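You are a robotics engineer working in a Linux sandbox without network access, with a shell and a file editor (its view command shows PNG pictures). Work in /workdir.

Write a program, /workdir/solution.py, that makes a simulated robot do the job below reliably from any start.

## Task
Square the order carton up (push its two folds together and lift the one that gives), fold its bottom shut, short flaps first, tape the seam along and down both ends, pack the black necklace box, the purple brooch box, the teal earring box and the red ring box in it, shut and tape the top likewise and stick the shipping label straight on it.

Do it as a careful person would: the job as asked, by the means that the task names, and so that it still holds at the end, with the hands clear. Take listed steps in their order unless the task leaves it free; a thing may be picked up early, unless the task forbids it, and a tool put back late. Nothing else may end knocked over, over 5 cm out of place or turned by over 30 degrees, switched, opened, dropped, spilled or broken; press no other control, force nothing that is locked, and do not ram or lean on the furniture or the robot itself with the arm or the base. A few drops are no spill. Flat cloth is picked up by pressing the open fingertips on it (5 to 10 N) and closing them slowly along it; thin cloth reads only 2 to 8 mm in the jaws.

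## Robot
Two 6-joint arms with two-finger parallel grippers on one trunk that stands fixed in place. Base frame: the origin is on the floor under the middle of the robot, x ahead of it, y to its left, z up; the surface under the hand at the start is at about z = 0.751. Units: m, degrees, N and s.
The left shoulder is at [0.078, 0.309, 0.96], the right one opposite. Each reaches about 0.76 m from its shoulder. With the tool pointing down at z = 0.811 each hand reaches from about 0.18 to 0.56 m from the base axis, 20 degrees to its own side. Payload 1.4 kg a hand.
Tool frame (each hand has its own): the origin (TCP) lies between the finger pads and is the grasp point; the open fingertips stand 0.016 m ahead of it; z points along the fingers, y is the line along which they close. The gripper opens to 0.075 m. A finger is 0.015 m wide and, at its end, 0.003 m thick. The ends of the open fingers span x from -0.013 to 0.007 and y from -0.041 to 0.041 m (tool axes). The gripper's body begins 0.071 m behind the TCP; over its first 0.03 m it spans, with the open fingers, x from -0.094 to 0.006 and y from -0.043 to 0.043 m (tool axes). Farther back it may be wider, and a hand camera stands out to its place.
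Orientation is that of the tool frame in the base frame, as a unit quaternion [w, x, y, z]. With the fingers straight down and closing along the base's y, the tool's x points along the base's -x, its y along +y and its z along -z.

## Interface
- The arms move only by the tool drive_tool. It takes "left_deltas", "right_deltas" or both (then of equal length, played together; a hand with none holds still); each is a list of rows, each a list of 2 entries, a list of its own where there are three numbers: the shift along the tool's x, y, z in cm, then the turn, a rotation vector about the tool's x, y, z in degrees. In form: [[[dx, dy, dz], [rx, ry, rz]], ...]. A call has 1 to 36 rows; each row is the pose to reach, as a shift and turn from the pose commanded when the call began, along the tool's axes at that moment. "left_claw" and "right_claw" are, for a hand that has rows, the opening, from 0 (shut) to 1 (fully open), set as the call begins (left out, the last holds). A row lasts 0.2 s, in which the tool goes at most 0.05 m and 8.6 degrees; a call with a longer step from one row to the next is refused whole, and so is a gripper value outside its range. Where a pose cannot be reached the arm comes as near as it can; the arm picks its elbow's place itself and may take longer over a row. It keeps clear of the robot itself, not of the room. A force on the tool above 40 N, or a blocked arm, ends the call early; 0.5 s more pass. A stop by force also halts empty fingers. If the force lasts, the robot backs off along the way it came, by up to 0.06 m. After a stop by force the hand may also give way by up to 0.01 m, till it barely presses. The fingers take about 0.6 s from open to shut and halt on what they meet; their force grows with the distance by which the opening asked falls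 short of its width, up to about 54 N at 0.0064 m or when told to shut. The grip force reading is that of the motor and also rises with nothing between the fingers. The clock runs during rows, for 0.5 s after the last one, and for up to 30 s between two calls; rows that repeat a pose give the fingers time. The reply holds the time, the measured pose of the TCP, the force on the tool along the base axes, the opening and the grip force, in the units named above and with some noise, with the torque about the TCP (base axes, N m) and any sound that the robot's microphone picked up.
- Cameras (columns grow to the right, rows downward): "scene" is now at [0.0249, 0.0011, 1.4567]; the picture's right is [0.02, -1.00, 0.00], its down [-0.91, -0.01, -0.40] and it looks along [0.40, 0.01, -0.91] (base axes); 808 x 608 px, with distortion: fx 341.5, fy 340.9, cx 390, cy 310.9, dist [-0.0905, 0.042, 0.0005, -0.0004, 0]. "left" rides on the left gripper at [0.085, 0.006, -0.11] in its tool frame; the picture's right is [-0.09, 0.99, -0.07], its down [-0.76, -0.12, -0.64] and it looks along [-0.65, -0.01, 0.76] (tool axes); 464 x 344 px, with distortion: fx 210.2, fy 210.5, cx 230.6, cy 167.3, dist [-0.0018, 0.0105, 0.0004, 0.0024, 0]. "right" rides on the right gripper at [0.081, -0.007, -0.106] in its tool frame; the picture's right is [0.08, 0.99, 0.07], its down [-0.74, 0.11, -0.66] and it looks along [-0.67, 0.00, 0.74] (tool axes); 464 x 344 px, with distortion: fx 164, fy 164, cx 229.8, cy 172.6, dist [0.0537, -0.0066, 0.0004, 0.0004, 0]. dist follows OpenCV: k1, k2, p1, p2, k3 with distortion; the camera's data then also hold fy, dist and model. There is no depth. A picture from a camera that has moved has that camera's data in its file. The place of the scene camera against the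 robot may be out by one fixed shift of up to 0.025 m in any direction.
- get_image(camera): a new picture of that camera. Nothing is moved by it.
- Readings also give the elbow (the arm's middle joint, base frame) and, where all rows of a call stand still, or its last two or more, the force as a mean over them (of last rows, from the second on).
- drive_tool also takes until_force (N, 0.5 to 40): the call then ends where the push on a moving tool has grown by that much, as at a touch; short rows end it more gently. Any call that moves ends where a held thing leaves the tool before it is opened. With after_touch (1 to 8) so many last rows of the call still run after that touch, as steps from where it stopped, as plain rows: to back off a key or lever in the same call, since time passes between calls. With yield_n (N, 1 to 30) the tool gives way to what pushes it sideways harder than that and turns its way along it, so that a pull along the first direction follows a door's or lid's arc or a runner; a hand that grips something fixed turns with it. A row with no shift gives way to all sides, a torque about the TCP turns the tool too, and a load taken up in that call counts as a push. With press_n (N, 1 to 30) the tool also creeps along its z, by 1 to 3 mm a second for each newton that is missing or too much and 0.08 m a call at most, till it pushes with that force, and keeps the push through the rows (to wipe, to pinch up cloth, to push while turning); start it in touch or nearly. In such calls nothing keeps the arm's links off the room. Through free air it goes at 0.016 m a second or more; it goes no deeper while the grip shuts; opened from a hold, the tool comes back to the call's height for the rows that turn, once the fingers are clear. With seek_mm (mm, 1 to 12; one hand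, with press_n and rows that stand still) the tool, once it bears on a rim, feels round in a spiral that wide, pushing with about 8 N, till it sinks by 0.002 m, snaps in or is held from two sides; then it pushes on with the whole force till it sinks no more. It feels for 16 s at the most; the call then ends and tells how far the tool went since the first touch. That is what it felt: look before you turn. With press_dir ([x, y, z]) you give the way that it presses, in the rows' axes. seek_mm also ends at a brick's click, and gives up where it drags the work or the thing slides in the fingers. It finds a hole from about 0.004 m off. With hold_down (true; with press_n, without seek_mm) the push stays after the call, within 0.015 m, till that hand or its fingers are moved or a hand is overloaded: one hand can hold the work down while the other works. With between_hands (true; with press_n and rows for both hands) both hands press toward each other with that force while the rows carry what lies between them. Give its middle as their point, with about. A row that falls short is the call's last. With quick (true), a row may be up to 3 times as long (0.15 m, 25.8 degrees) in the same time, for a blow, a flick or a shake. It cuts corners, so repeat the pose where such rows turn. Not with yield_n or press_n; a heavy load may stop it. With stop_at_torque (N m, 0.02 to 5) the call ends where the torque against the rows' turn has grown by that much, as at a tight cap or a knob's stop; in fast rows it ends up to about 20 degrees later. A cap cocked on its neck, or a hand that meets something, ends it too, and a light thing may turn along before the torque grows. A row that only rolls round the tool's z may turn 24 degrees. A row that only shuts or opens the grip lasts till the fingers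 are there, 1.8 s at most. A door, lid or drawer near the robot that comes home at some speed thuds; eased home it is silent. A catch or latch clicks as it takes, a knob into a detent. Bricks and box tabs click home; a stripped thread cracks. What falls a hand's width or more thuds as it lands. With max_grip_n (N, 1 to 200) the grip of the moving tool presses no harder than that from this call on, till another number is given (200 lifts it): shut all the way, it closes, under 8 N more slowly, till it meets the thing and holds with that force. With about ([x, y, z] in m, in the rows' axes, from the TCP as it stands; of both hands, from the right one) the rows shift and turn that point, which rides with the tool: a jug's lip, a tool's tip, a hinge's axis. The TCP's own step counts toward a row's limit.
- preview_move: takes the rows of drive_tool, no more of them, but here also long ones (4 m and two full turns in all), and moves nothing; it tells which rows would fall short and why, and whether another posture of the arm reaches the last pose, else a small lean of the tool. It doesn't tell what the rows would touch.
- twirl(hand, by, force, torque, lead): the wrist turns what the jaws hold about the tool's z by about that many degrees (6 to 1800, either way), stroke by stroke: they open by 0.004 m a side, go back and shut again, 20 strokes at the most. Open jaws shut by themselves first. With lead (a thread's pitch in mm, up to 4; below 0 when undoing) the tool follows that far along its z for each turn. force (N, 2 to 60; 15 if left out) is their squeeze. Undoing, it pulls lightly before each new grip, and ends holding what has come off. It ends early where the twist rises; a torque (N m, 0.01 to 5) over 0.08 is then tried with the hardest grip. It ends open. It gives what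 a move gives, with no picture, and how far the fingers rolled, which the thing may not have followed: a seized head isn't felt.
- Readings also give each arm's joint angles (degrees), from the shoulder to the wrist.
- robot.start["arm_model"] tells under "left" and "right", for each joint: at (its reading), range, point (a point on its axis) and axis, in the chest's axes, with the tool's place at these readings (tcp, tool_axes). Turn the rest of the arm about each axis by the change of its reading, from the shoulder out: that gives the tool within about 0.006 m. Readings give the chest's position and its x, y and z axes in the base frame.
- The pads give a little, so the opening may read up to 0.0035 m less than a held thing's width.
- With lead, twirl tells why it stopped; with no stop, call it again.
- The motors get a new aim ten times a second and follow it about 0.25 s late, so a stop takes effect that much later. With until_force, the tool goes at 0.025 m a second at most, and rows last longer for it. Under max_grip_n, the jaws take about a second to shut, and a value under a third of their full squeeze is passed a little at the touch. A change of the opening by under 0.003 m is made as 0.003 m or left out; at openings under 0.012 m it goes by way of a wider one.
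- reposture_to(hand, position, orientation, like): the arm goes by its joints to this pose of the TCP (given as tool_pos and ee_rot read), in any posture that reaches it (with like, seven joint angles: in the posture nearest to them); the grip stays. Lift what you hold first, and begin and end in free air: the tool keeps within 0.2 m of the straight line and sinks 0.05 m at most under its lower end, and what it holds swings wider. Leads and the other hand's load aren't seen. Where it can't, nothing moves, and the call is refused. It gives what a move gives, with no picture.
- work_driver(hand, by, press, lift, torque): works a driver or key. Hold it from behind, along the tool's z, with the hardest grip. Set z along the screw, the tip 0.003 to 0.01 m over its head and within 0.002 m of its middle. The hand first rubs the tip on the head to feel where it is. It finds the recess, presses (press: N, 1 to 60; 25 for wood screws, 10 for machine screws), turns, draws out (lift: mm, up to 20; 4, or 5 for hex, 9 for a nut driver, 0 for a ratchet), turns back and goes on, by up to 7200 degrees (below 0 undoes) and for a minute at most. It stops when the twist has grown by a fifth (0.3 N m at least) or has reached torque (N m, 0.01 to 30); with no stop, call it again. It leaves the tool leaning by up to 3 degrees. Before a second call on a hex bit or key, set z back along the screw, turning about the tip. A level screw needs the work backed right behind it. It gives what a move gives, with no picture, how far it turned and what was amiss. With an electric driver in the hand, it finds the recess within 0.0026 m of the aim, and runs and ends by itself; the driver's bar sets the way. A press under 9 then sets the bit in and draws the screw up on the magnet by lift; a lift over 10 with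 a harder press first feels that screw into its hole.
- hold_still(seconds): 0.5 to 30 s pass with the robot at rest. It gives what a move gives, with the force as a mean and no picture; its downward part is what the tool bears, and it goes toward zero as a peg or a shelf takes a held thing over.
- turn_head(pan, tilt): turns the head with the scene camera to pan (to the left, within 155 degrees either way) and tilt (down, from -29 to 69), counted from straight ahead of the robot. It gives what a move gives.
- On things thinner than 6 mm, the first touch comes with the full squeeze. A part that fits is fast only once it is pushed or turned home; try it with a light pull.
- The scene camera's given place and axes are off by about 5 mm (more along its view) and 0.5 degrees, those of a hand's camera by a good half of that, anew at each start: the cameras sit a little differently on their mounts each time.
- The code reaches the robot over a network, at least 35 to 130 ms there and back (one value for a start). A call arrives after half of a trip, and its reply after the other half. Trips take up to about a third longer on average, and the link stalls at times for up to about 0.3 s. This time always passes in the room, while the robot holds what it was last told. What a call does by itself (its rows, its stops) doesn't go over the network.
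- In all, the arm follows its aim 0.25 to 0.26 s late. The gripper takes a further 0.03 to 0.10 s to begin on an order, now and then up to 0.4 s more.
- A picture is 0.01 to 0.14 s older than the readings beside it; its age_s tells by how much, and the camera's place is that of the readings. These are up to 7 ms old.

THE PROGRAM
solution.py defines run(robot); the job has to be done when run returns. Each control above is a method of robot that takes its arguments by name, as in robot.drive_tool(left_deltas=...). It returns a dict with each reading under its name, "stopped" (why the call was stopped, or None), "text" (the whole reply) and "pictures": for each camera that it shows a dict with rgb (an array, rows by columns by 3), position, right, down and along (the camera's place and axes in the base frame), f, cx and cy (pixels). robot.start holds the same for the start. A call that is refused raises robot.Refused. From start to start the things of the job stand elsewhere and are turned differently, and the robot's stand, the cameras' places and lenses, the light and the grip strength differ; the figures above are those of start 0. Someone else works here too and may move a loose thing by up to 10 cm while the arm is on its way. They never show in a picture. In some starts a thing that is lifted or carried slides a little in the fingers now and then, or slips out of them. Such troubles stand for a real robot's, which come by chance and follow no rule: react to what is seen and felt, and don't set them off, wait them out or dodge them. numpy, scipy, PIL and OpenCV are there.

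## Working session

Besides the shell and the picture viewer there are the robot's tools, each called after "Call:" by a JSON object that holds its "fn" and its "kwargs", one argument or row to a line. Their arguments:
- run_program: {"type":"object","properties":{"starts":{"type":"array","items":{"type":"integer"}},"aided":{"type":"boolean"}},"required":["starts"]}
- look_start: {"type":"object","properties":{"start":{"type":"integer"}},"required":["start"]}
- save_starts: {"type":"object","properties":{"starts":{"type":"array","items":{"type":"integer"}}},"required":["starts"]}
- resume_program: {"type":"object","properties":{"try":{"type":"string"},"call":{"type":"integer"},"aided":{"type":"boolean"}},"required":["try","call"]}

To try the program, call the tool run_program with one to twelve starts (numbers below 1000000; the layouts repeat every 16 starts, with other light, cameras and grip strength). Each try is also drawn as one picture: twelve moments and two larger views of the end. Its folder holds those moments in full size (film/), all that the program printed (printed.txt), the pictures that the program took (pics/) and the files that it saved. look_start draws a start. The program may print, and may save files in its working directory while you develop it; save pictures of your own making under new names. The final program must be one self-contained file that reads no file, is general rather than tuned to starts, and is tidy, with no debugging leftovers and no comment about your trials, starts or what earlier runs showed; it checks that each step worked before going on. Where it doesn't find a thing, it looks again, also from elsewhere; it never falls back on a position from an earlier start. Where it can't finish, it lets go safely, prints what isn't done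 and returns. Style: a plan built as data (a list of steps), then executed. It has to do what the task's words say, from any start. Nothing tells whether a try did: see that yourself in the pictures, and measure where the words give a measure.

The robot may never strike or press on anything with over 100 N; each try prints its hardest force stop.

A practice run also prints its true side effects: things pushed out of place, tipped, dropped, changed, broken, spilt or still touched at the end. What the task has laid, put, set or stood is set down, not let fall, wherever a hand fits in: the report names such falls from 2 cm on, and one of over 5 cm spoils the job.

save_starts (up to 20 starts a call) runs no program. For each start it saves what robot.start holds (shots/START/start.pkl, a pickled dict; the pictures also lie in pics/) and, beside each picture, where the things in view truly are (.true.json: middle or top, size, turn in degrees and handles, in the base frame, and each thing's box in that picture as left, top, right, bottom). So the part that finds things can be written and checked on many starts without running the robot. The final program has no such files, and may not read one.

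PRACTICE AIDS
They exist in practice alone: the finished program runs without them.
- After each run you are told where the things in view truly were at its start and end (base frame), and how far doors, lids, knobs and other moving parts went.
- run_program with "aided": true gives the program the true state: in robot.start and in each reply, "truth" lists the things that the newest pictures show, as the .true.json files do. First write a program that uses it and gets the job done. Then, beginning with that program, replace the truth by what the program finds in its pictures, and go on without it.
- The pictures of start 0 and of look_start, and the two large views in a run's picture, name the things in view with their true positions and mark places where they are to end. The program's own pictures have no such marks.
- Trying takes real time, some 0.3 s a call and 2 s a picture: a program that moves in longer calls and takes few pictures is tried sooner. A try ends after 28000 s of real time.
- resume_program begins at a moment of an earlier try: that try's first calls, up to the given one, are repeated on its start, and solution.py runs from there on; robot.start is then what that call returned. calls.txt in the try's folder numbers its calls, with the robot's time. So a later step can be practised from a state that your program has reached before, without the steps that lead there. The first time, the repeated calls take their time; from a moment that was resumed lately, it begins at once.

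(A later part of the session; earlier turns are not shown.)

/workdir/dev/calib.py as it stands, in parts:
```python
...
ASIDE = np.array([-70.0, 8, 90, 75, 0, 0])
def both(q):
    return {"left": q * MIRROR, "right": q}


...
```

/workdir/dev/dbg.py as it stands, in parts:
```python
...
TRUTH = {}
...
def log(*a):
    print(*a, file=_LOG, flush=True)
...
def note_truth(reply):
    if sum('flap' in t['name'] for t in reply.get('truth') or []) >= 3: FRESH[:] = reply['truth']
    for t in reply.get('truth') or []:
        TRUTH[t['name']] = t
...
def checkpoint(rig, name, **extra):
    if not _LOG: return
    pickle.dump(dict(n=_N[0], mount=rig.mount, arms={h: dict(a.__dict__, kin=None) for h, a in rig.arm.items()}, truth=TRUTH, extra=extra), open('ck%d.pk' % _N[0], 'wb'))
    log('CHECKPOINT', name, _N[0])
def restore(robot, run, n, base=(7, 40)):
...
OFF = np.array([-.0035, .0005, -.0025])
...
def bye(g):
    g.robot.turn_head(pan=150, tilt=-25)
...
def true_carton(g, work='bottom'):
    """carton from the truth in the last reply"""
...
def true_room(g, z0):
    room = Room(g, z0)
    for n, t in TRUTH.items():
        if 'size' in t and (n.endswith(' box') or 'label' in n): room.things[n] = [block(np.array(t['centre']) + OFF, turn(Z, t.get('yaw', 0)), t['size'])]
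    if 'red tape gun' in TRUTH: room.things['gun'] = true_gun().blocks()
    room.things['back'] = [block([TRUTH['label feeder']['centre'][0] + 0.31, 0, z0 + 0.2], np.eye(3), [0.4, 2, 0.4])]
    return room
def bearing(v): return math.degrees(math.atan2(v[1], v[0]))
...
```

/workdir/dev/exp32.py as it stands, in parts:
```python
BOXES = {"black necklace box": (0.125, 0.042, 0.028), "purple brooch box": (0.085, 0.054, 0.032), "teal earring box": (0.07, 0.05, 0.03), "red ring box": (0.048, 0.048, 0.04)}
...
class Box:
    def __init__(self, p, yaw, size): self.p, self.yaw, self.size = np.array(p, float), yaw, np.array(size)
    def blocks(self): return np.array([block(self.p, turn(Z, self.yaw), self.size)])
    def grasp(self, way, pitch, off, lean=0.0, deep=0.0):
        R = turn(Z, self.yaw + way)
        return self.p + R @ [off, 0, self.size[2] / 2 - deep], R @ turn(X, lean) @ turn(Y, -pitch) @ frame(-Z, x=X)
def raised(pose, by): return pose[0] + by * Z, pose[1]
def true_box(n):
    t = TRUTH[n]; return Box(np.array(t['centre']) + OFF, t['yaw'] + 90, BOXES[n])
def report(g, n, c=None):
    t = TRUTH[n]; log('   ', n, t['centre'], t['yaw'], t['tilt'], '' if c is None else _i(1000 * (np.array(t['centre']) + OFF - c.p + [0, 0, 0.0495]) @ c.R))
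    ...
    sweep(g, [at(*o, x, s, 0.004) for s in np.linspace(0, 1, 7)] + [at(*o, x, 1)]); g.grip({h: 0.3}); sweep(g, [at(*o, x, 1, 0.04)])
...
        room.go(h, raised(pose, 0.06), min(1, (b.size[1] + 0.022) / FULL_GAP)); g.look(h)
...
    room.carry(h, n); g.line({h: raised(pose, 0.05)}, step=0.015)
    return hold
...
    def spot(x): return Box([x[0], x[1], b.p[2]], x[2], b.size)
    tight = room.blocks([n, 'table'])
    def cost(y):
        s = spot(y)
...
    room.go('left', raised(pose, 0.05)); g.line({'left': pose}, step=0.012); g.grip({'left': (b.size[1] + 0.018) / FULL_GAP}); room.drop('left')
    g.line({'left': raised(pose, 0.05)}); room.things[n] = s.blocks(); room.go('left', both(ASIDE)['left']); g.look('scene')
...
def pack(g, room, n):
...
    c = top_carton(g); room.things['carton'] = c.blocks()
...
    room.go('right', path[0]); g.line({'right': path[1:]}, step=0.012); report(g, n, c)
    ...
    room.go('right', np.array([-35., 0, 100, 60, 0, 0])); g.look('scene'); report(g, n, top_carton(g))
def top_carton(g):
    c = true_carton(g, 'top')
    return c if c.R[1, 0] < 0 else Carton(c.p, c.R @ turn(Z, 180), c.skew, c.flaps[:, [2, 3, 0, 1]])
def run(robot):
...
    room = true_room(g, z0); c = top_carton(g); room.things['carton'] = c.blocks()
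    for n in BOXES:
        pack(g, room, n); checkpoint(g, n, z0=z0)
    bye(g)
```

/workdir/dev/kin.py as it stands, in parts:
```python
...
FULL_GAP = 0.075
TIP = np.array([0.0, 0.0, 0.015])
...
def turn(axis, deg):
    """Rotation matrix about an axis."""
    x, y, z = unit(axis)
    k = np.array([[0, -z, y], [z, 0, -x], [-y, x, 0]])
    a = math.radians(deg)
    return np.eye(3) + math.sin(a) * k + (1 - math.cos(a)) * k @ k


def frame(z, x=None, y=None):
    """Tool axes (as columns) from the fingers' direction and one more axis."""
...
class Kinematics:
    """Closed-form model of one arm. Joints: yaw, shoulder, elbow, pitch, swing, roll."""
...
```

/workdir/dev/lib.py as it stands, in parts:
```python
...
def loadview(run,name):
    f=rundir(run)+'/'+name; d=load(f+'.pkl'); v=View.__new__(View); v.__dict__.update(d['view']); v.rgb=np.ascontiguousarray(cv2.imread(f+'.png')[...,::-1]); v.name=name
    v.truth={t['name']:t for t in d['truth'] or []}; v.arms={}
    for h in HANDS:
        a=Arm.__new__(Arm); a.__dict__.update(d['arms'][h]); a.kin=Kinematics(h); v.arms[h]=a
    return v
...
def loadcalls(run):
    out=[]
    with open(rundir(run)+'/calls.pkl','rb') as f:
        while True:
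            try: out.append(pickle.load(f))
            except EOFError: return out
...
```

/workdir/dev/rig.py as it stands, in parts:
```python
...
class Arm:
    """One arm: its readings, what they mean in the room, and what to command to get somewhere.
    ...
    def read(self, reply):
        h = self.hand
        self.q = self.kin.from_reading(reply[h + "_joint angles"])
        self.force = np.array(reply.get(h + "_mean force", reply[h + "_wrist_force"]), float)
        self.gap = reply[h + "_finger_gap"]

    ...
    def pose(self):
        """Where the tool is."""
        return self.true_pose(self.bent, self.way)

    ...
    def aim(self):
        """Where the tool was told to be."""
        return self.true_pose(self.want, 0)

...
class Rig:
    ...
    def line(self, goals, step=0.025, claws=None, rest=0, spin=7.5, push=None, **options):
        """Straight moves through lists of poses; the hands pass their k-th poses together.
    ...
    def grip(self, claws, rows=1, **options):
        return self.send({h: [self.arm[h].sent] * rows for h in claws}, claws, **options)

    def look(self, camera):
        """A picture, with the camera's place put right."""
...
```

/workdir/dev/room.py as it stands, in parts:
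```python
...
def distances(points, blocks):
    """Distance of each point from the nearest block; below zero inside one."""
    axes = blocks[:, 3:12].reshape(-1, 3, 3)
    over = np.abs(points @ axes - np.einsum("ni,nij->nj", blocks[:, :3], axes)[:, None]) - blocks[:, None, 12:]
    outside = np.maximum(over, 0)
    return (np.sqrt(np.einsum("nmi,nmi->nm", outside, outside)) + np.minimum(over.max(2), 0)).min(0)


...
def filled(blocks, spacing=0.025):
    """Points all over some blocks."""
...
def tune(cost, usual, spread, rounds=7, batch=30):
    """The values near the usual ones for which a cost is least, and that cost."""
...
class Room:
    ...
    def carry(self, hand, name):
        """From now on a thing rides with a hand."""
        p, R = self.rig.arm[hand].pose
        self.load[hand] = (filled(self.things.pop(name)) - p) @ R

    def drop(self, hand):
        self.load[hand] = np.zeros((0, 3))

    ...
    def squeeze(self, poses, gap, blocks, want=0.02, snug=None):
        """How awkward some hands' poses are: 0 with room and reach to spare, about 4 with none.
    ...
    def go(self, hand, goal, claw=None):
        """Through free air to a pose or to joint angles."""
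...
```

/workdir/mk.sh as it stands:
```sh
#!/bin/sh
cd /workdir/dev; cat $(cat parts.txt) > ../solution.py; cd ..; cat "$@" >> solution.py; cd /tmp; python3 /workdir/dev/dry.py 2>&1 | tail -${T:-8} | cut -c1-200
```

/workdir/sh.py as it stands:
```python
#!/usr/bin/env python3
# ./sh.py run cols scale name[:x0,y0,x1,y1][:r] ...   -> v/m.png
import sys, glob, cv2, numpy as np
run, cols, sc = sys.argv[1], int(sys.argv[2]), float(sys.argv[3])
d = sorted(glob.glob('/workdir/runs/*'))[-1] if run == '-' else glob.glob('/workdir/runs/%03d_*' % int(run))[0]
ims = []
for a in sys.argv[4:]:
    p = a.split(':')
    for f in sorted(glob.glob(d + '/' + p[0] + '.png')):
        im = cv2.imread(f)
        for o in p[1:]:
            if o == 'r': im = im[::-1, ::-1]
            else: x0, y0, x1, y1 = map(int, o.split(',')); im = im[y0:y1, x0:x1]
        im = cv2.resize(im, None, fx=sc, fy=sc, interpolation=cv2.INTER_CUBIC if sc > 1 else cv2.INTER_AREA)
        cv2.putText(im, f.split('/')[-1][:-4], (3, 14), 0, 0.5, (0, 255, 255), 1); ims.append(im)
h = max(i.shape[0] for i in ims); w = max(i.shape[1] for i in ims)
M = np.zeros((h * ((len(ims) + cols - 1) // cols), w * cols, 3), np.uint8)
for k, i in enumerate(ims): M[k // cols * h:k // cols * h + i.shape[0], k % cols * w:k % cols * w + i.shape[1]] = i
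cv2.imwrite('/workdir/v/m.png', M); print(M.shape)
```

```bash
cd /workdir
python3 - <<'E'
s=open('/workdir/dev/exp31.py').read()
a=s.index('# along, across'); b=s.index('class Box')
s=s[:a]+'''# along, across, camera end, pitch, lean, grip offset, slide
SLOTS = {"black necklace box": (-0.03, 0.005, -1, 16, 6, -0.007, -0.047), "purple brooch box": (-0.048, 0.02, -1, 15, 17, -0.02, 0),
         "teal earring box": (0.052, 0.015, 1, 17, 13, -0.014, 0.03), "red ring box": (0.068, -0.014, 1, 7, -7, -0.003, 0)}
'''+s[b:]
a=s.index('def pick'); b=s.index('def top_carton')
s=s[:a]+'''def awkward(room, h, n, b, pose):
    tight, table = room.blocks([n, 'table']), np.array(room.things['table'])
    return sum(room.squeeze({h: p}, min(FULL_GAP, b.size[1] + 0.022), tight, 0.015, table) for p in (pose, raised(pose, 0.06)))
def ways(b): return range(0, 360, 90 if b.size[0] == b.size[1] else 180)
def pick(g, room, h, n, choose):
    for _ in range(4):
        b = true_box(n); room.things[n] = b.blocks(); k, hold = choose(b); pose = b.grasp(*hold); log('hold', h, k, hold)
        room.go(h, raised(pose, 0.06), min(1, (b.size[1] + 0.022) / FULL_GAP)); g.look(h)
        if np.linalg.norm(true_box(n).p - b.p) < 0.003: break
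    g.line({h: pose}, step=0.015); g.grip({h: 0}, max_grip_n=18)
    room.carry(h, n); g.line({h: raised(pose, 0.05)}, step=0.015)
    return hold
def relay(g, room, n):
    def choose(b):
        found = [(tune(lambda x: awkward(room, 'left', n, b, b.grasp(w, *x)), [-10, 0, 0], [15, (b.size[0] - 0.04) / 6, 5], 4, 12), w) for w in ways(b)]
        return min((k, (w, *x)) for (x, k), w in found)
    hold = pick(g, room, 'left', n, choose); b = true_box(n); b.p[2] = room.level + b.size[2] / 2
    def spot(x): return Box([x[0], x[1], b.p[2]], x[2], b.size)
    tight = room.blocks([n, 'table'])
    def cost(y):
        s = spot(y)
        return awkward(room, 'left', n, s, s.grasp(0, *hold[1:3])) + for_packing(room, n, s)[0] + 4 * max(0, 1 - distances(filled(s.blocks()), tight).min() / 0.025) ** 2
    y, k = tune(cost, [0.38, 0.0, 140], [0.015, 0.03, 30], 5, 15); log('spot', y, k)
    s = spot(y); pose = s.grasp(0, *hold[1:3])
    room.go('left', raised(pose, 0.05)); g.line({'left': pose}, step=0.012); g.grip({'left': (b.size[1] + 0.018) / FULL_GAP}); room.drop('left')
    g.line({'left': raised(pose, 0.05)}); room.things[n] = s.blocks(); room.go('left', both(ASIDE)['left']); g.look('scene')
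    if hasattr(type(g.robot._r), 'DRY'): TRUTH[n] = dict(TRUTH[n], centre=s.p - OFF, yaw=s.yaw - 90)
def for_packing(room, n, b):
    pitch, off = SLOTS[n][3], SLOTS[n][5]
    return min((awkward(room, 'right', n, b, b.grasp(w, pitch, off)), (w, pitch, off, 0, -0.002)) for w in ways(b))
def pack(g, room, n):
    sx, sy, end, pitch, lean, off, slide = SLOTS[n]; size = BOXES[n]
    if for_packing(room, n, true_box(n))[0] > 2: relay(g, room, n); report(g, n)
    c = top_carton(g); room.things['carton'] = c.blocks()
    pick(g, room, 'right', n, lambda b: for_packing(room, n, b))
    def at(x, y, z, lean, above):
        Rb = turn(X, lean)
        return c.p + c.R @ (np.array([x, y, z - 0.0495]) + Rb @ [0, 0, above]), c.R @ Rb @ turn(Y, -end * pitch) @ frame(-Z, x=end * X)
    x = sx + end * off; low = 0.013 + abs(math.sin(math.radians(lean))) * size[1] / 2 + size[2] / 2; up = size[2] / 2 + 0.002
    path = [at(x - 0.1 * sx, 0, 0.19 + size[2] / 2, 8, up), at(x, 0.5 * sy, low + 0.07, (lean + 8) / 2, up), at(x, sy, low + 0.025, lean, up), at(x, sy, low, lean, up)]
    room.go('right', path[0]); g.line({'right': path[1:]}, step=0.012); report(g, n, c)
    g.grip({'right': (size[1] + 0.011) / FULL_GAP}); room.drop('right'); report(g, n, c)
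    g.line({'right': path[2]}, step=0.012)
    if slide:
        w = np.sign(slide); y0 = sy - w * (size[1] / 2 + 0.011); y1 = sy + slide - w * (size[1] / 2 + 0.004); z = size[2] - 0.004
        def tip(y, z): return at(sx - end * 0.006, y, z, 3 + 280 * y, TIP[2])
        g.line({'right': [tip(sy, z + 0.024)] * 3 + [tip(y0, z + 0.024), tip(y0, z), tip(y1, z), tip(y1 - w * 0.006, z + 0.025)]}, step=0.01, claws={'right': 0})
    g.line({'right': path[1::-1]}, step=0.02); g.look('right')
    room.go('right', np.array([-35., 0, 100, 60, 0, 0])); g.look('scene'); report(g, n, top_carton(g))
'''+s[b:]
a=s.index('def run(robot)')
s=s[:a]+'''def run(robot):
    g, ex = restore(robot, 43, 195, base=(41, 186)); z0 = ex['z0']; g.look('scene')
    room = true_room(g, z0); c = top_carton(g); room.things['carton'] = c.blocks()
    for n in BOXES:
        pack(g, room, n); checkpoint(g, n, z0=z0)
    bye(g)
'''
open('/workdir/dev/exp32.py','w').write(s)
E
T=40 ./mk.sh dev/prim.py dev/exp32.py | grep -v '^    '
```

```text
hold left 0.0 (180, np.float64(-10.0), np.float64(0.0), np.float64(0.0))
spot [  0.369  -0.026 152.799] 0.012396437145765465
hold right 0.0035077408173974116 (180, 16, -0.007, 0, -0.002)
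hold left 0.0 (180, np.float64(-10.0), np.float64(0.0), np.float64(0.0))
spot [  0.38   0.   140.  ] 0.0
hold right 0.0 (180, 15, -0.02, 0, -0.002)
hold left 0.0 (180, np.float64(-15.493219580016323), np.float64(0.001990086899544292), np.float64(-0.8009167751562762))
spot [  0.38   0.   140.  ] 0.0
hold right 0.0 (180, 17, -0.014, 0, -0.002)
hold left 0.00030454703436820496 (270, np.float64(-6.126940783286548), np.float64(0.0002455962567336986), np.float64(1.822661899693936))
spot [  0.38   0.   140.  ] 0.0
hold right 0.0 (0, 7, -0.003, 0, -0.002)
dry ok: 100 calls, 162 s
```

Call:
{"fn": "resume_program", "kwargs": {
  "try": "043_start3",
  "call": 195,
  "aided": true
}}

```text
start 3: the program ran to its end; ended at 478 s after 104 calls; force stops 0; side effects: order earring was dropped, not set down; picture: runs/044_start3/film.png
truly, at the start (base frame, m): order carton middle [0.466, -0.13, 0.746], turned -87.0 degrees; black necklace box middle [0.392, 0.201, 0.759], turned -120.0 degrees; order carton inside top [0.424, -0.132, 0.82], turned -87.0 degrees; purple brooch box middle [0.351, 0.082, 0.761], turned -90.0 degrees; teal earring box middle [0.457, 0.096, 0.76], turned -101.0 degrees; red ring box middle [0.498, 0.204, 0.765], turned -83.0 degrees; shipping label middle [0.595, 0.101, 0.82], turned -95.0 degrees; order carton left bottom flap middle [0.384, -0.101, 0.752], turned to 0.0 degrees (shut 90.0, open 0.0); order carton front bottom flap middle [0.382, -0.133, 0.746], turned to 0.0 degrees (shut 90.0, open 0.0); order carton left wall middle [0.465, -0.097, 0.752], turned to 2.0 degrees (shut 90.0, open 0.0); order carton back bottom flap middle [0.389, -0.278, 0.755], turned to 0.0 degrees (shut 90.0, open 0.0); order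 carton back wall middle [0.473, -0.274, 0.755], turned to 178.0 degrees (shut 90.0, open 0.0); order carton left top flap middle [0.545, -0.093, 0.752], turned to 0.0 degrees (shut 90.0, open 0.0); order carton front top flap middle [0.55, -0.126, 0.746], turned to 0.0 degrees (shut 90.0, open 0.0); order carton back top flap middle [0.557, -0.271, 0.755], turned to 0.0 degrees (shut 90.0, open 0.0); label feeder middle [0.621, 0.098, 0.782], turned -95.0 degrees
truly, at the end (base frame, m): order carton middle [0.326, -0.325, 0.794], turned 95.0 degrees; purple brooch box middle [0.41, -0.259, 0.795], turned 3.0 degrees; teal earring box middle [0.374, -0.443, 0.77], turned 46.0 degrees; red ring box middle [0.385, -0.382, 0.771], turned 96.0 degrees; shipping label middle [0.592, 0.126, 0.82], turned -123.0 degrees; order carton left top flap middle [0.41, -0.421, 0.875], turned to -1.4 degrees (shut 90.0, open 0.0); order carton front top flap middle [0.325, -0.325, 0.878], turned to -1.4 degrees (shut 90.0, open 0.0); order carton left wall middle [0.41, -0.421, 0.794], turned to 87.3 degrees (shut 90.0, open 0.0); order carton back top flap middle [0.472, -0.304, 0.878], turned to 1.5 degrees (shut 90.0, open 0.0); order carton left bottom flap middle [0.404, -0.384, 0.75], turned to 90.0 degrees (shut 90.0, open 0.0); order carton back wall middle [0.473, -0.304, 0.794], turned to 92.7 degrees (shut 90.0, open 0.0); order carton back bottom flap middle [0.436, -0.308, 0.747], turned to 90.3 degrees (shut 90.0, open 0.0); red tape gun middle [0.559, -0.454, 0.774], turned 34.0 degrees
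truly, parts that move: order carton left bottom flap turns from 90 (shut) to 0 (open) degrees: 0 at the start, 0 to 95.5 on the way, 90 at the end; order carton front bottom flap turns from 90 (shut) to 0 (open) degrees: 0 at the start, 0 to 90.4 on the way, 90.3 at the end; order carton left wall turns from 90 (shut) to 0 (open) degrees: 2 at the start, 2 to 87.3 on the way, 87.3 at the end; order carton back bottom flap turns from 90 (shut) to 0 (open) degrees: 0 at the start, 0 to 90.4 on the way, 90.3 at the end; order carton back wall turns from 90 (shut) to 0 (open) degrees: 178 at the start, 92.7 to 178 on the way, 92.7 at the end; order carton left top flap turns from 90 (shut) to 0 (open) degrees: 0 at the start, -1.4 to 0 on the way, -1.4 at the end; order carton front top flap turns from 90 (shut) to 0 (open) degrees: 0 at the start, -1.4 to 1.2 on the way, -1.4 at the end; order carton back top flap turns from 90 (shut) to 0 (open) degrees: 0 at the start, -0.8 to 1.5 on the way, 1.5 at the end
```

```bash
cd /workdir && ./lg 400 200 | grep -v -E '^#.*g[0-9.]+ *$|^PIC [0-9a-z]* *$|^hold|^spot'
```

```text
/workdir/runs/044_start3/
PIC 196s C[0.356,-0.285,0.794] y108 t90 ftf=1.2 label[0.592,0.126,0.82] y-123 t0 lw=87
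#197 t=290 l[388 203 830] e[0 1 0] f[0 0 0] g63.8  rbf=95 rtf=1.3 rw=87
#202 t=299 l[369 -26 818] e[-1 1 -3] f[0 0 1] g41.0  fbf=90 kbf=90 ktf=1 kw=93
    black necklace box [0.371, -0.024, 0.759] -118.0 0 
#214 t=326 r[420 -235 788] e[3 0 1] f[0 0 0] g41.0  C[0.356,-0.283,0.795] y108 t90 ktf=0 lbf=95
    black necklace box [0.42, -0.225, 0.779] 19.0 7 [-33 6 35]
#215 t=327 r[420 -235 788] e[3 0 1] f[0 0 0] g53.0  C[0.356,-0.283,0.794] y108 t90 ktf=-1 rbf=90
    black necklace box [0.422, -0.226, 0.766] 19.0 3 [-32 7 22]
#217 t=332 r[404 -237 806] e[0 2 0] f[0 0 0] g0.0  C[0.342,-0.289,0.794] y109 t90 ktf=1.5
#220 t=337 r[316 -486 999] e[-1 -1 -1] f[0 0 1] g0.0  gun[0.559,-0.454,0.774] y34 t0
    black necklace box [0.406, -0.233, 0.765] 20.0 3 [-30 4 21]
CHECKPOINT black necklace box 221
    purple brooch box [0.384, 0.001, 0.761] -130.0 0 
    purple brooch box [0.411, -0.208, 0.802] 17.0 17 [-52 17 58]
    purple brooch box [0.413, -0.206, 0.795] 14.0 0 [-53 19 51]
    purple brooch box [0.412, -0.206, 0.795] 14.0 0 [-54 18 51]
CHECKPOINT purple brooch box 249
    teal earring box [0.382, -0.001, 0.76] -131.0 0 
    teal earring box [0.442, -0.311, 0.795] -161.0 13 [55 13 51]
#268 t=419 r[431 -295 793] e[0 0 1] f[1 -1 -2] g60.7  lbf=93
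    teal earring box [0.446, -0.316, 0.78] -158.0 24 [61 16 36]
#270 t=424 r[428 -304 807] e[-3 -1 0] f[1 0 -2] g48.8  C[0.352,-0.292,0.794] y108 t90 lbf=90 rtf=1.2
#273 t=429 r[320 -487 999] e[3 -1 -1] f[-1 1 2] g48.8  C[0.326,-0.325,0.794] y95 t90 ftf=-1.4 ltf=-1.4
    teal earring box [0.319, -0.484, 0.968] 55.0 65 [161 -96 224]
CHECKPOINT teal earring box 274
    red ring box [0.381, 0.004, 0.765] 140.0 0 
#286 t=453 r[375 6 844] e[0 0 -1] f[0 0 1] g69.8 heard: thud 
    red ring box [0.388, -0.382, 0.784] 95.0 6 [66 -18 40]
    red ring box [0.385, -0.382, 0.771] 96.0 0 [66 -21 27]
    red ring box [0.385, -0.382, 0.771] 96.0 0 [66 -21 27]
CHECKPOINT red ring box 298
```

```bash
cd /workdir
python3 - <<'E'
s=open('/workdir/dev/exp32.py').read()
a=s.index("        g.line({'right': [tip(sy"); b=s.index("    g.line({'right': path[1::-1]}")
s=s[:a]+'''        g.line({'right': [tip(sy, z + 0.026)] * 3 + [tip(y0, z + 0.026), tip(y0, z)]}, step=0.01, claws={'right': 0})
        if w < 0:
            for k in (0.35, 0.7, 1):
                gap = 0.062 * k; g.line({'right': at(sx + 0.006, y0 + k * (0.012 - y0), z, 13 * (1 - k), TIP[2])}, step=0.004, claws={'right': gap / FULL_GAP}); report(g, n, c)
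            g.grip({'right': 0.4})
        else: g.line({'right': [tip(y1, z), tip(y1 - w * 0.006, z + 0.025)]}, step=0.01)
'''+s[b:]
s=s.replace("    if for_packing(room, n, true_box(n))[0] > 2:","    if for_packing(room, n, true_box(n))[0] > 2:").replace("restore(robot, 43, 195, base=(41, 186))","restore(robot, 44, 206, base=(41, 186))")
open('/workdir/dev/exp32.py','w').write(s)
E
grep -E '^#20[5-9]' runs/044*/log.txt; T=1 ./mk.sh dev/prim.py dev/exp32.py
```

```text
#205 t=302 l[369 -27 821] e[0 0 0] f[0 0 0] g60.0  
#206 t=307 l[164 563 999] e[1 1 -2] f[0 0 1] g60.0  
#208 t=312 r[360 -21 832] e[-1 -1 0] f[0 0 0] g64.0  
dry ok: 94 calls, 149 s
```

Call:
{"fn": "resume_program", "kwargs": {
  "try": "044_start3",
  "call": 206,
  "aided": true
}}

```text
start 3: the program ran to its end; ended at 484 s after 98 calls; force stops 0; side effects: none; picture: runs/045_start3/film.png
truly, at the start (base frame, m): order carton middle [0.466, -0.13, 0.746], turned -87.0 degrees; black necklace box middle [0.392, 0.201, 0.759], turned -120.0 degrees; order carton inside top [0.424, -0.132, 0.82], turned -87.0 degrees; purple brooch box middle [0.351, 0.082, 0.761], turned -90.0 degrees; teal earring box middle [0.457, 0.096, 0.76], turned -101.0 degrees; red ring box middle [0.498, 0.204, 0.765], turned -83.0 degrees; shipping label middle [0.595, 0.101, 0.82], turned -95.0 degrees; order carton left bottom flap middle [0.384, -0.101, 0.752], turned to 0.0 degrees (shut 90.0, open 0.0); order carton front bottom flap middle [0.382, -0.133, 0.746], turned to 0.0 degrees (shut 90.0, open 0.0); order carton left wall middle [0.465, -0.097, 0.752], turned to 2.0 degrees (shut 90.0, open 0.0); order carton back bottom flap middle [0.389, -0.278, 0.755], turned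 to 0.0 degrees (shut 90.0, open 0.0); order carton back wall middle [0.473, -0.274, 0.755], turned to 178.0 degrees (shut 90.0, open 0.0); order carton left top flap middle [0.545, -0.093, 0.752], turned to 0.0 degrees (shut 90.0, open 0.0); order carton front top flap middle [0.55, -0.126, 0.746], turned to 0.0 degrees (shut 90.0, open 0.0); order carton back top flap middle [0.557, -0.271, 0.755], turned to 0.0 degrees (shut 90.0, open 0.0); label feeder middle [0.621, 0.098, 0.782], turned -95.0 degrees
truly, at the end (base frame, m): order carton middle [0.385, -0.285, 0.794], turned 119.0 degrees; red ring box middle [0.463, -0.314, 0.771], turned 118.0 degrees; shipping label middle [0.592, 0.126, 0.82], turned -123.0 degrees; order carton front top flap middle [0.385, -0.285, 0.878], turned to 1.1 degrees (shut 90.0, open 0.0); order carton left top flap middle [0.5, -0.34, 0.875], turned to -0.5 degrees (shut 90.0, open 0.0); order carton left wall middle [0.5, -0.339, 0.794], turned to 87.3 degrees (shut 90.0, open 0.0); red tape gun middle [0.559, -0.454, 0.774], turned 34.0 degrees; order carton back top flap middle [0.51, -0.208, 0.878], turned to 1.4 degrees (shut 90.0, open 0.0); order carton back wall middle [0.511, -0.207, 0.794], turned to 92.7 degrees (shut 90.0, open 0.0)
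truly, parts that move: order carton left bottom flap turns from 90 (shut) to 0 (open) degrees: 0 at the start, 0 to 94.9 on the way, 90 at the end; order carton front bottom flap turns from 90 (shut) to 0 (open) degrees: 0 at the start, 0 to 90.4 on the way, 90.3 at the end; order carton left wall turns from 90 (shut) to 0 (open) degrees: 2 at the start, 2 to 87.3 on the way, 87.3 at the end; order carton back bottom flap turns from 90 (shut) to 0 (open) degrees: 0 at the start, 0 to 90.4 on the way, 90.3 at the end; order carton back wall turns from 90 (shut) to 0 (open) degrees: 178 at the start, 92.7 to 178 on the way, 92.7 at the end; order carton left top flap turns from 90 (shut) to 0 (open) degrees: 0 at the start, -0.5 to 0 on the way, -0.5 at the end; order carton front top flap turns from 90 (shut) to 0 (open) degrees: 0 at the start, 0 to 1.2 on the way, 1.1 at the end; order carton back top flap turns from 90 (shut) to 0 (open) degrees: 0 at the start, -0.3 to 3.8 on the way, 1.4 at the end
```

```bash
cd /workdir && ./lg 400 200 | grep -v -E '^#.*g[0-9.]+ *$|^PIC [0-9a-z]* *$|^hold|^spot'
```

```text
/workdir/runs/045_start3/
PIC 207s C[0.356,-0.285,0.794] y108 t90 ftf=1.2 label[0.592,0.126,0.82] y-123 t0 lw=87
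#208 t=313 r[362 -19 834] e[1 1 1] f[1 0 -1] g64.0  fbf=90 kbf=90 ktf=1 kw=93 rbf=95 rtf=1.3 rw=87
#214 t=328 r[431 -218 791] e[7 -1 3] f[-1 0 0] g41.0  C[0.355,-0.279,0.797] y109 t91 ktf=0 lbf=95 rtf=-1
    black necklace box [0.431, -0.208, 0.783] 28.0 11 [-31 13 37]
#215 t=328 r[430 -218 791] e[6 -2 3] f[-1 1 0] g52.7 the right forearm leant on something, up to 6 N C[0.36,-0.276,0.797] y109 t91 ktf=3.8 rbf=92
    black necklace box [0.434, -0.207, 0.769] 28.0 2 [-30 16 23]
#216 t=330 r[423 -219 810] e[0 -1 -3] f[0 -1 2] g53.0 the right forearm leant on something, up to 6 N C[0.359,-0.276,0.794] y109 t90 ktf=1.5 rbf=91
#217 t=332 r[451 -199 795] e[1 3 12] f[1 1 -3] g20.0  C[0.368,-0.276,0.794] y111 t90 ktf=1.4 rbf=90
#218 t=333 r[454 -200 795] e[10 5 12] f[-1 0 -4] g21.7  C[0.372,-0.278,0.794] y112 t90 ktf=0
    black necklace box [0.442, -0.204, 0.765] 32.0 1 [-29 24 18]
#219 t=334 r[451 -200 796] e[14 9 14] f[-1 -1 -4] g43.5  C[0.38,-0.283,0.794] y115 t90
    black necklace box [0.433, -0.207, 0.765] 32.0 0 [-30 15 19]
#220 t=335 r[447 -201 797] e[16 10 14] f[-2 -1 -3] g61.5  C[0.384,-0.285,0.794] y119 t90
    black necklace box [0.425, -0.211, 0.765] 29.0 0 [-30 6 19]
#221 t=337 r[446 -208 795] e[15 4 12] f[-1 0 -2] g30.0 the right forearm leant on something, up to 5 N 
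#222 t=340 r[414 -232 960] e[0 0 -2] f[0 -1 1] g30.0  ktf=1.4
#224 t=342 r[316 -486 999] e[-1 0 -1] f[0 0 0] g30.0  gun[0.559,-0.454,0.774] y34 t0
    black necklace box [0.425, -0.211, 0.765] 29.0 0 [-42 -3 21]
CHECKPOINT black necklace box 225
    purple brooch box [0.384, 0.001, 0.761] -130.0 0 
    purple brooch box [0.437, -0.191, 0.802] 28.0 17 [-53 17 58]
    purple brooch box [0.44, -0.189, 0.794] 24.0 11 [-54 21 50]
#249 t=381 r[444 -214 822] e[0 0 1] f[0 0 -1] g64.8  ftf=1.1
    purple brooch box [0.469, -0.174, 0.778] -61.0 90 [-53 54 34]
CHECKPOINT purple brooch box 253
    teal earring box [0.382, 0.0, 0.76] -131.0 0 
    teal earring box [0.485, -0.286, 0.794] -151.0 14 [53 14 50]
#272 t=424 r[470 -274 791] e[-2 -1 -1] f[1 0 -2] g60.7  lbf=92
    teal earring box [0.488, -0.293, 0.779] -149.0 22 [61 13 35]
#273 t=425 r[473 -273 816] e[0 1 -1] f[0 0 0] g60.7  lbf=91
#274 t=428 r[453 -294 794] e[5 1 11] f[1 -2 -4] g18.5  lbf=90
#275 t=430 r[473 -284 808] e[-1 -2 0] f[0 0 -1] g0.8  C[0.385,-0.285,0.794] y119 t90
    teal earring box [0.507, -0.283, 0.766] -154.0 0 [61 34 22]
CHECKPOINT teal earring box 279
    red ring box [0.381, 0.005, 0.765] 140.0 0 
    red ring box [0.466, -0.312, 0.785] 119.0 7 [66 -16 41]
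    red ring box [0.463, -0.314, 0.771] 118.0 0 [67 -20 27]
    red ring box [0.463, -0.314, 0.771] 118.0 0 [67 -20 27]
CHECKPOINT red ring box 303
```

```bash
cd /workdir && cat > /tmp/l.py <<'E'
exec(open('/workdir/dev/lib.py').read())
for r,n in ((44,'207s'),(45,'207s'),(45,'225s')):
    v=loadview(r,n); note_truth(dict(truth=list(v.truth.values()))); m=true_carton(None,'top'); print(r,m.p,bearing(m.R[:,0]),m.R[:,2],m.skew)
    for k,t in v.truth.items():
        if 'pivot' in t: print('   ',k,t['axis'],t['pivot'])
for r in (44,45):
  for c in loadcalls(r):
    if c['n'] in (213,214):
        a=Arm.__new__(Arm); a.__dict__.update(c['arms']['right']); a.kin=Kinematics('right'); print(r,c['n'],a.aim[0],bearing(a.aim[1][:,1]),bearing(a.pose[1][:,1]),[ (t['yaw'],t['tilt']) for t in c['reply']['truth'] if t['name'].startswith('black')])
E
python3 /tmp/l.py
```

```text
44 [ 0.421 -0.258  0.791] 108.191088750986 [-0.001  0.001  1.   ] 92.7
    order carton front top flap [-0.31, 0.95, 0.0] [0.356, -0.285, 0.841]
    order carton left top flap [-0.93, -0.36, 0.0] [0.458, -0.36, 0.838]
    order carton left wall [0.0, 0.0, -1.0] [0.526, -0.332, 0.794]
45 [ 0.421 -0.258  0.791] 108.191088750986 [-0.001  0.001  1.   ] 92.7
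    order carton front top flap [-0.31, 0.95, 0.0] [0.356, -0.285, 0.841]
    order carton left top flap [-0.93, -0.36, 0.0] [0.458, -0.36, 0.838]
    order carton left wall [0.0, 0.0, -1.0] [0.526, -0.332, 0.794]
45 [ 0.444 -0.246  0.791] 118.84052842645889 [-0. -0.  1.] 92.7
    order carton front top flap [-0.48, 0.87, 0.0] [0.384, -0.285, 0.841]
    order carton left top flap [-0.85, -0.52, 0.0] [0.499, -0.339, 0.838]
    order carton left wall [0.0, 0.0, -1.0] [0.56, -0.3, 0.794]
    order carton left bottom flap [0.85, 0.52, 0.0] [0.499, -0.339, 0.75]
    order carton front bottom flap [0.48, -0.87, 0.0] [0.384, -0.285, 0.746]
    order carton back top flap [0.48, -0.87, 0.0] [0.511, -0.208, 0.841]
    order carton right top flap [0.85, 0.52, 0.0] [0.396, -0.153, 0.838]
    order carton back wall [0.0, 0.0, -1.0] [0.458, -0.117, 0.794]
44 213 [ 0.413 -0.24   0.962] 18.27629295585478 18.400324256512466 [(18.0, 8)]
44 214 [ 0.417 -0.235  0.787] 18.277505721646772 18.521915441072547 [(19.0, 7)]
45 213 [ 0.414 -0.232  0.962] 27.27417584945829 27.600344933617745 [(28.0, 11)]
45 214 [ 0.424 -0.217  0.788] 27.345571936313448 27.61525622119946 [(28.0, 11)]
```

```bash
cd /workdir && sed -i "s/or \[\]) >= 3: FRESH/or []) >= 2: FRESH/" dev/dbg.py && T=1 ./mk.sh dev/prim.py dev/exp32.py
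```

```text
dry ok: 94 calls, 149 s
```

Call:
{"fn": "resume_program", "kwargs": {
  "try": "044_start3",
  "call": 206,
  "aided": true
}}

```text
start 3: the program ran to its end; ended at 483 s after 98 calls; force stops 0; side effects: none; picture: runs/046_start3/film.png
truly, at the start (base frame, m): order carton middle [0.466, -0.13, 0.746], turned -87.0 degrees; black necklace box middle [0.392, 0.201, 0.759], turned -120.0 degrees; order carton inside top [0.424, -0.132, 0.82], turned -87.0 degrees; purple brooch box middle [0.351, 0.082, 0.761], turned -90.0 degrees; teal earring box middle [0.457, 0.096, 0.76], turned -101.0 degrees; red ring box middle [0.498, 0.204, 0.765], turned -83.0 degrees; shipping label middle [0.595, 0.101, 0.82], turned -95.0 degrees; order carton left bottom flap middle [0.384, -0.101, 0.752], turned to 0.0 degrees (shut 90.0, open 0.0); order carton front bottom flap middle [0.382, -0.133, 0.746], turned to 0.0 degrees (shut 90.0, open 0.0); order carton left wall middle [0.465, -0.097, 0.752], turned to 2.0 degrees (shut 90.0, open 0.0); order carton back bottom flap middle [0.389, -0.278, 0.755], turned to 0.0 degrees (shut 90.0, open 0.0); order carton back wall middle [0.473, -0.274, 0.755], turned to 178.0 degrees (shut 90.0, open 0.0); order carton left top flap middle [0.545, -0.093, 0.752], turned to 0.0 degrees (shut 90.0, open 0.0); order carton front top flap middle [0.55, -0.126, 0.746], turned to 0.0 degrees (shut 90.0, open 0.0); order carton back top flap middle [0.557, -0.271, 0.755], turned to 0.0 degrees (shut 90.0, open 0.0); label feeder middle [0.621, 0.098, 0.782], turned -95.0 degrees
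truly, at the end (base frame, m): order carton middle [0.358, -0.287, 0.794], turned 111.0 degrees; red ring box middle [0.431, -0.328, 0.771], turned 113.0 degrees; shipping label middle [0.592, 0.126, 0.82], turned -123.0 degrees; order carton left top flap middle [0.464, -0.359, 0.875], turned to -0.5 degrees (shut 90.0, open 0.0); order carton front top flap middle [0.358, -0.287, 0.878], turned to 1.2 degrees (shut 90.0, open 0.0); order carton left wall middle [0.463, -0.358, 0.794], turned to 87.3 degrees (shut 90.0, open 0.0); order carton back top flap middle [0.495, -0.229, 0.878], turned to -0.7 degrees (shut 90.0, open 0.0); red tape gun middle [0.559, -0.454, 0.774], turned 34.0 degrees; order carton back wall middle [0.494, -0.229, 0.794], turned to 92.7 degrees (shut 90.0, open 0.0)
truly, parts that move: order carton left bottom flap turns from 90 (shut) to 0 (open) degrees: 0 at the start, 0 to 95 on the way, 90 at the end; order carton front bottom flap turns from 90 (shut) to 0 (open) degrees: 0 at the start, 0 to 90.4 on the way, 90.3 at the end; order carton left wall turns from 90 (shut) to 0 (open) degrees: 2 at the start, 2 to 87.3 on the way, 87.3 at the end; order carton back bottom flap turns from 90 (shut) to 0 (open) degrees: 0 at the start, 0 to 90.4 on the way, 90.3 at the end; order carton back wall turns from 90 (shut) to 0 (open) degrees: 178 at the start, 92.7 to 178 on the way, 92.7 at the end; order carton left top flap turns from 90 (shut) to 0 (open) degrees: 0 at the start, -0.5 to 0 on the way, -0.5 at the end; order carton front top flap turns from 90 (shut) to 0 (open) degrees: 0 at the start, 0 to 1.2 on the way, 1.2 at the end; order carton back top flap turns from 90 (shut) to 0 (open) degrees: 0 at the start, -2.6 to 0.9 on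 the way, -0.7 at the end
```

```bash
cd /workdir && ./lg 400 200 | grep -v -E '^#.*g[0-9.]+ *$|^PIC [0-9a-z]* *$|^hold|^spot'; ./sh.py - 4 0.8 '*r:r'
```

```text
/workdir/runs/046_start3/
PIC 207s C[0.356,-0.285,0.794] y108 t90 ftf=1.2 label[0.592,0.126,0.82] y-123 t0 lw=87
#208 t=312 r[360 -20 832] e[-1 0 -1] f[0 0 -1] g64.0  fbf=90 kbf=90 ktf=1 kw=93 rbf=95 rtf=1.3 rw=87
#214 t=327 r[422 -235 788] e[4 0 1] f[0 0 0] g41.0  C[0.356,-0.285,0.795] y108 t91 ktf=0 lbf=95
    black necklace box [0.422, -0.225, 0.776] 18.0 9 [-33 8 32]
#215 t=327 r[422 -235 788] e[4 0 1] f[0 0 0] g53.0  C[0.356,-0.284,0.794] y108 t90 ktf=-1.3 rbf=91
    black necklace box [0.424, -0.227, 0.766] 17.0 3 [-30 9 22]
#217 t=331 r[454 -222 795] e[8 3 15] f[1 1 -5] g20.0  rbf=90
#218 t=332 r[447 -227 786] e[8 0 5] f[-1 0 -1] g21.7  ktf=-2.1 lbf=94
    black necklace box [0.414, -0.23, 0.766] 17.0 3 [-31 -1 22]
#219 t=333 r[444 -230 788] e[13 0 7] f[-1 1 -2] g43.7  C[0.357,-0.286,0.796] y109 t91 ktf=-2.6
    black necklace box [0.401, -0.236, 0.767] 16.0 3 [-29 -16 23]
#220 t=334 r[441 -232 790] e[16 0 9] f[-2 1 -2] g61.5 the right forearm leant on something, up to 6 N C[0.361,-0.286,0.796] y109 t91 ktf=-1.6
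    black necklace box [0.39, -0.24, 0.767] 14.0 3 [-29 -27 23]
#221 t=337 r[441 -233 790] e[15 -1 9] f[-1 1 -2] g29.0 the right forearm leant on something, up to 5 N C[0.362,-0.286,0.796] y109 t91 ktf=-1.7
#222 t=339 r[413 -240 961] e[0 0 -1] f[0 -1 1] g29.0 the right forearm leant on something, up to 4 N C[0.361,-0.286,0.794] y109 t90 ktf=-1
#224 t=341 r[316 -486 999] e[-1 0 -1] f[0 0 0] g29.0  gun[0.559,-0.454,0.774] y34 t0
    black necklace box [0.389, -0.24, 0.765] 14.0 3 [-31 -32 21]
CHECKPOINT black necklace box 225
    purple brooch box [0.383, 0.002, 0.761] -130.0 0 
    purple brooch box [0.43, -0.204, 0.786] 19.0 17 [-51 19 42]
#248 t=380 r[431 -226 796] e[1 0 0] f[0 0 0] g64.8  C[0.356,-0.287,0.794] y110 t90
    purple brooch box [0.434, -0.203, 0.767] 19.0 0 [-51 23 23]
    purple brooch box [0.434, -0.203, 0.767] 19.0 0 [-48 28 23]
CHECKPOINT purple brooch box 253
    teal earring box [0.383, -0.001, 0.76] -131.0 0 
    teal earring box [0.453, -0.302, 0.782] -159.0 14 [51 11 38]
#272 t=424 r[447 -288 793] e[2 1 1] f[0 0 0] g60.7  lbf=90
    teal earring box [0.457, -0.301, 0.766] -159.0 0 [52 16 22]
#274 t=428 r[423 -307 794] e[5 1 12] f[1 -2 -4] g18.5  C[0.357,-0.287,0.794] y110 t90
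#275 t=430 r[444 -300 808] e[-1 -2 0] f[-1 1 0] g0.0  C[0.358,-0.287,0.794] y110 t90
    teal earring box [0.478, -0.296, 0.766] -156.0 0 [54 36 22]
CHECKPOINT teal earring box 279
    red ring box [0.381, 0.005, 0.765] 140.0 0 
    red ring box [0.434, -0.326, 0.785] 110.0 6 [66 -16 41]
#298 t=474 r[432 -322 797] e[-3 0 -3] f[0 0 1] g59.0  C[0.358,-0.287,0.794] y111 t90
    red ring box [0.431, -0.328, 0.771] 113.0 0 [67 -19 27]
    red ring box [0.431, -0.328, 0.771] 113.0 0 [67 -19 27]
CHECKPOINT red ring box 303
(550, 1484, 3)
```

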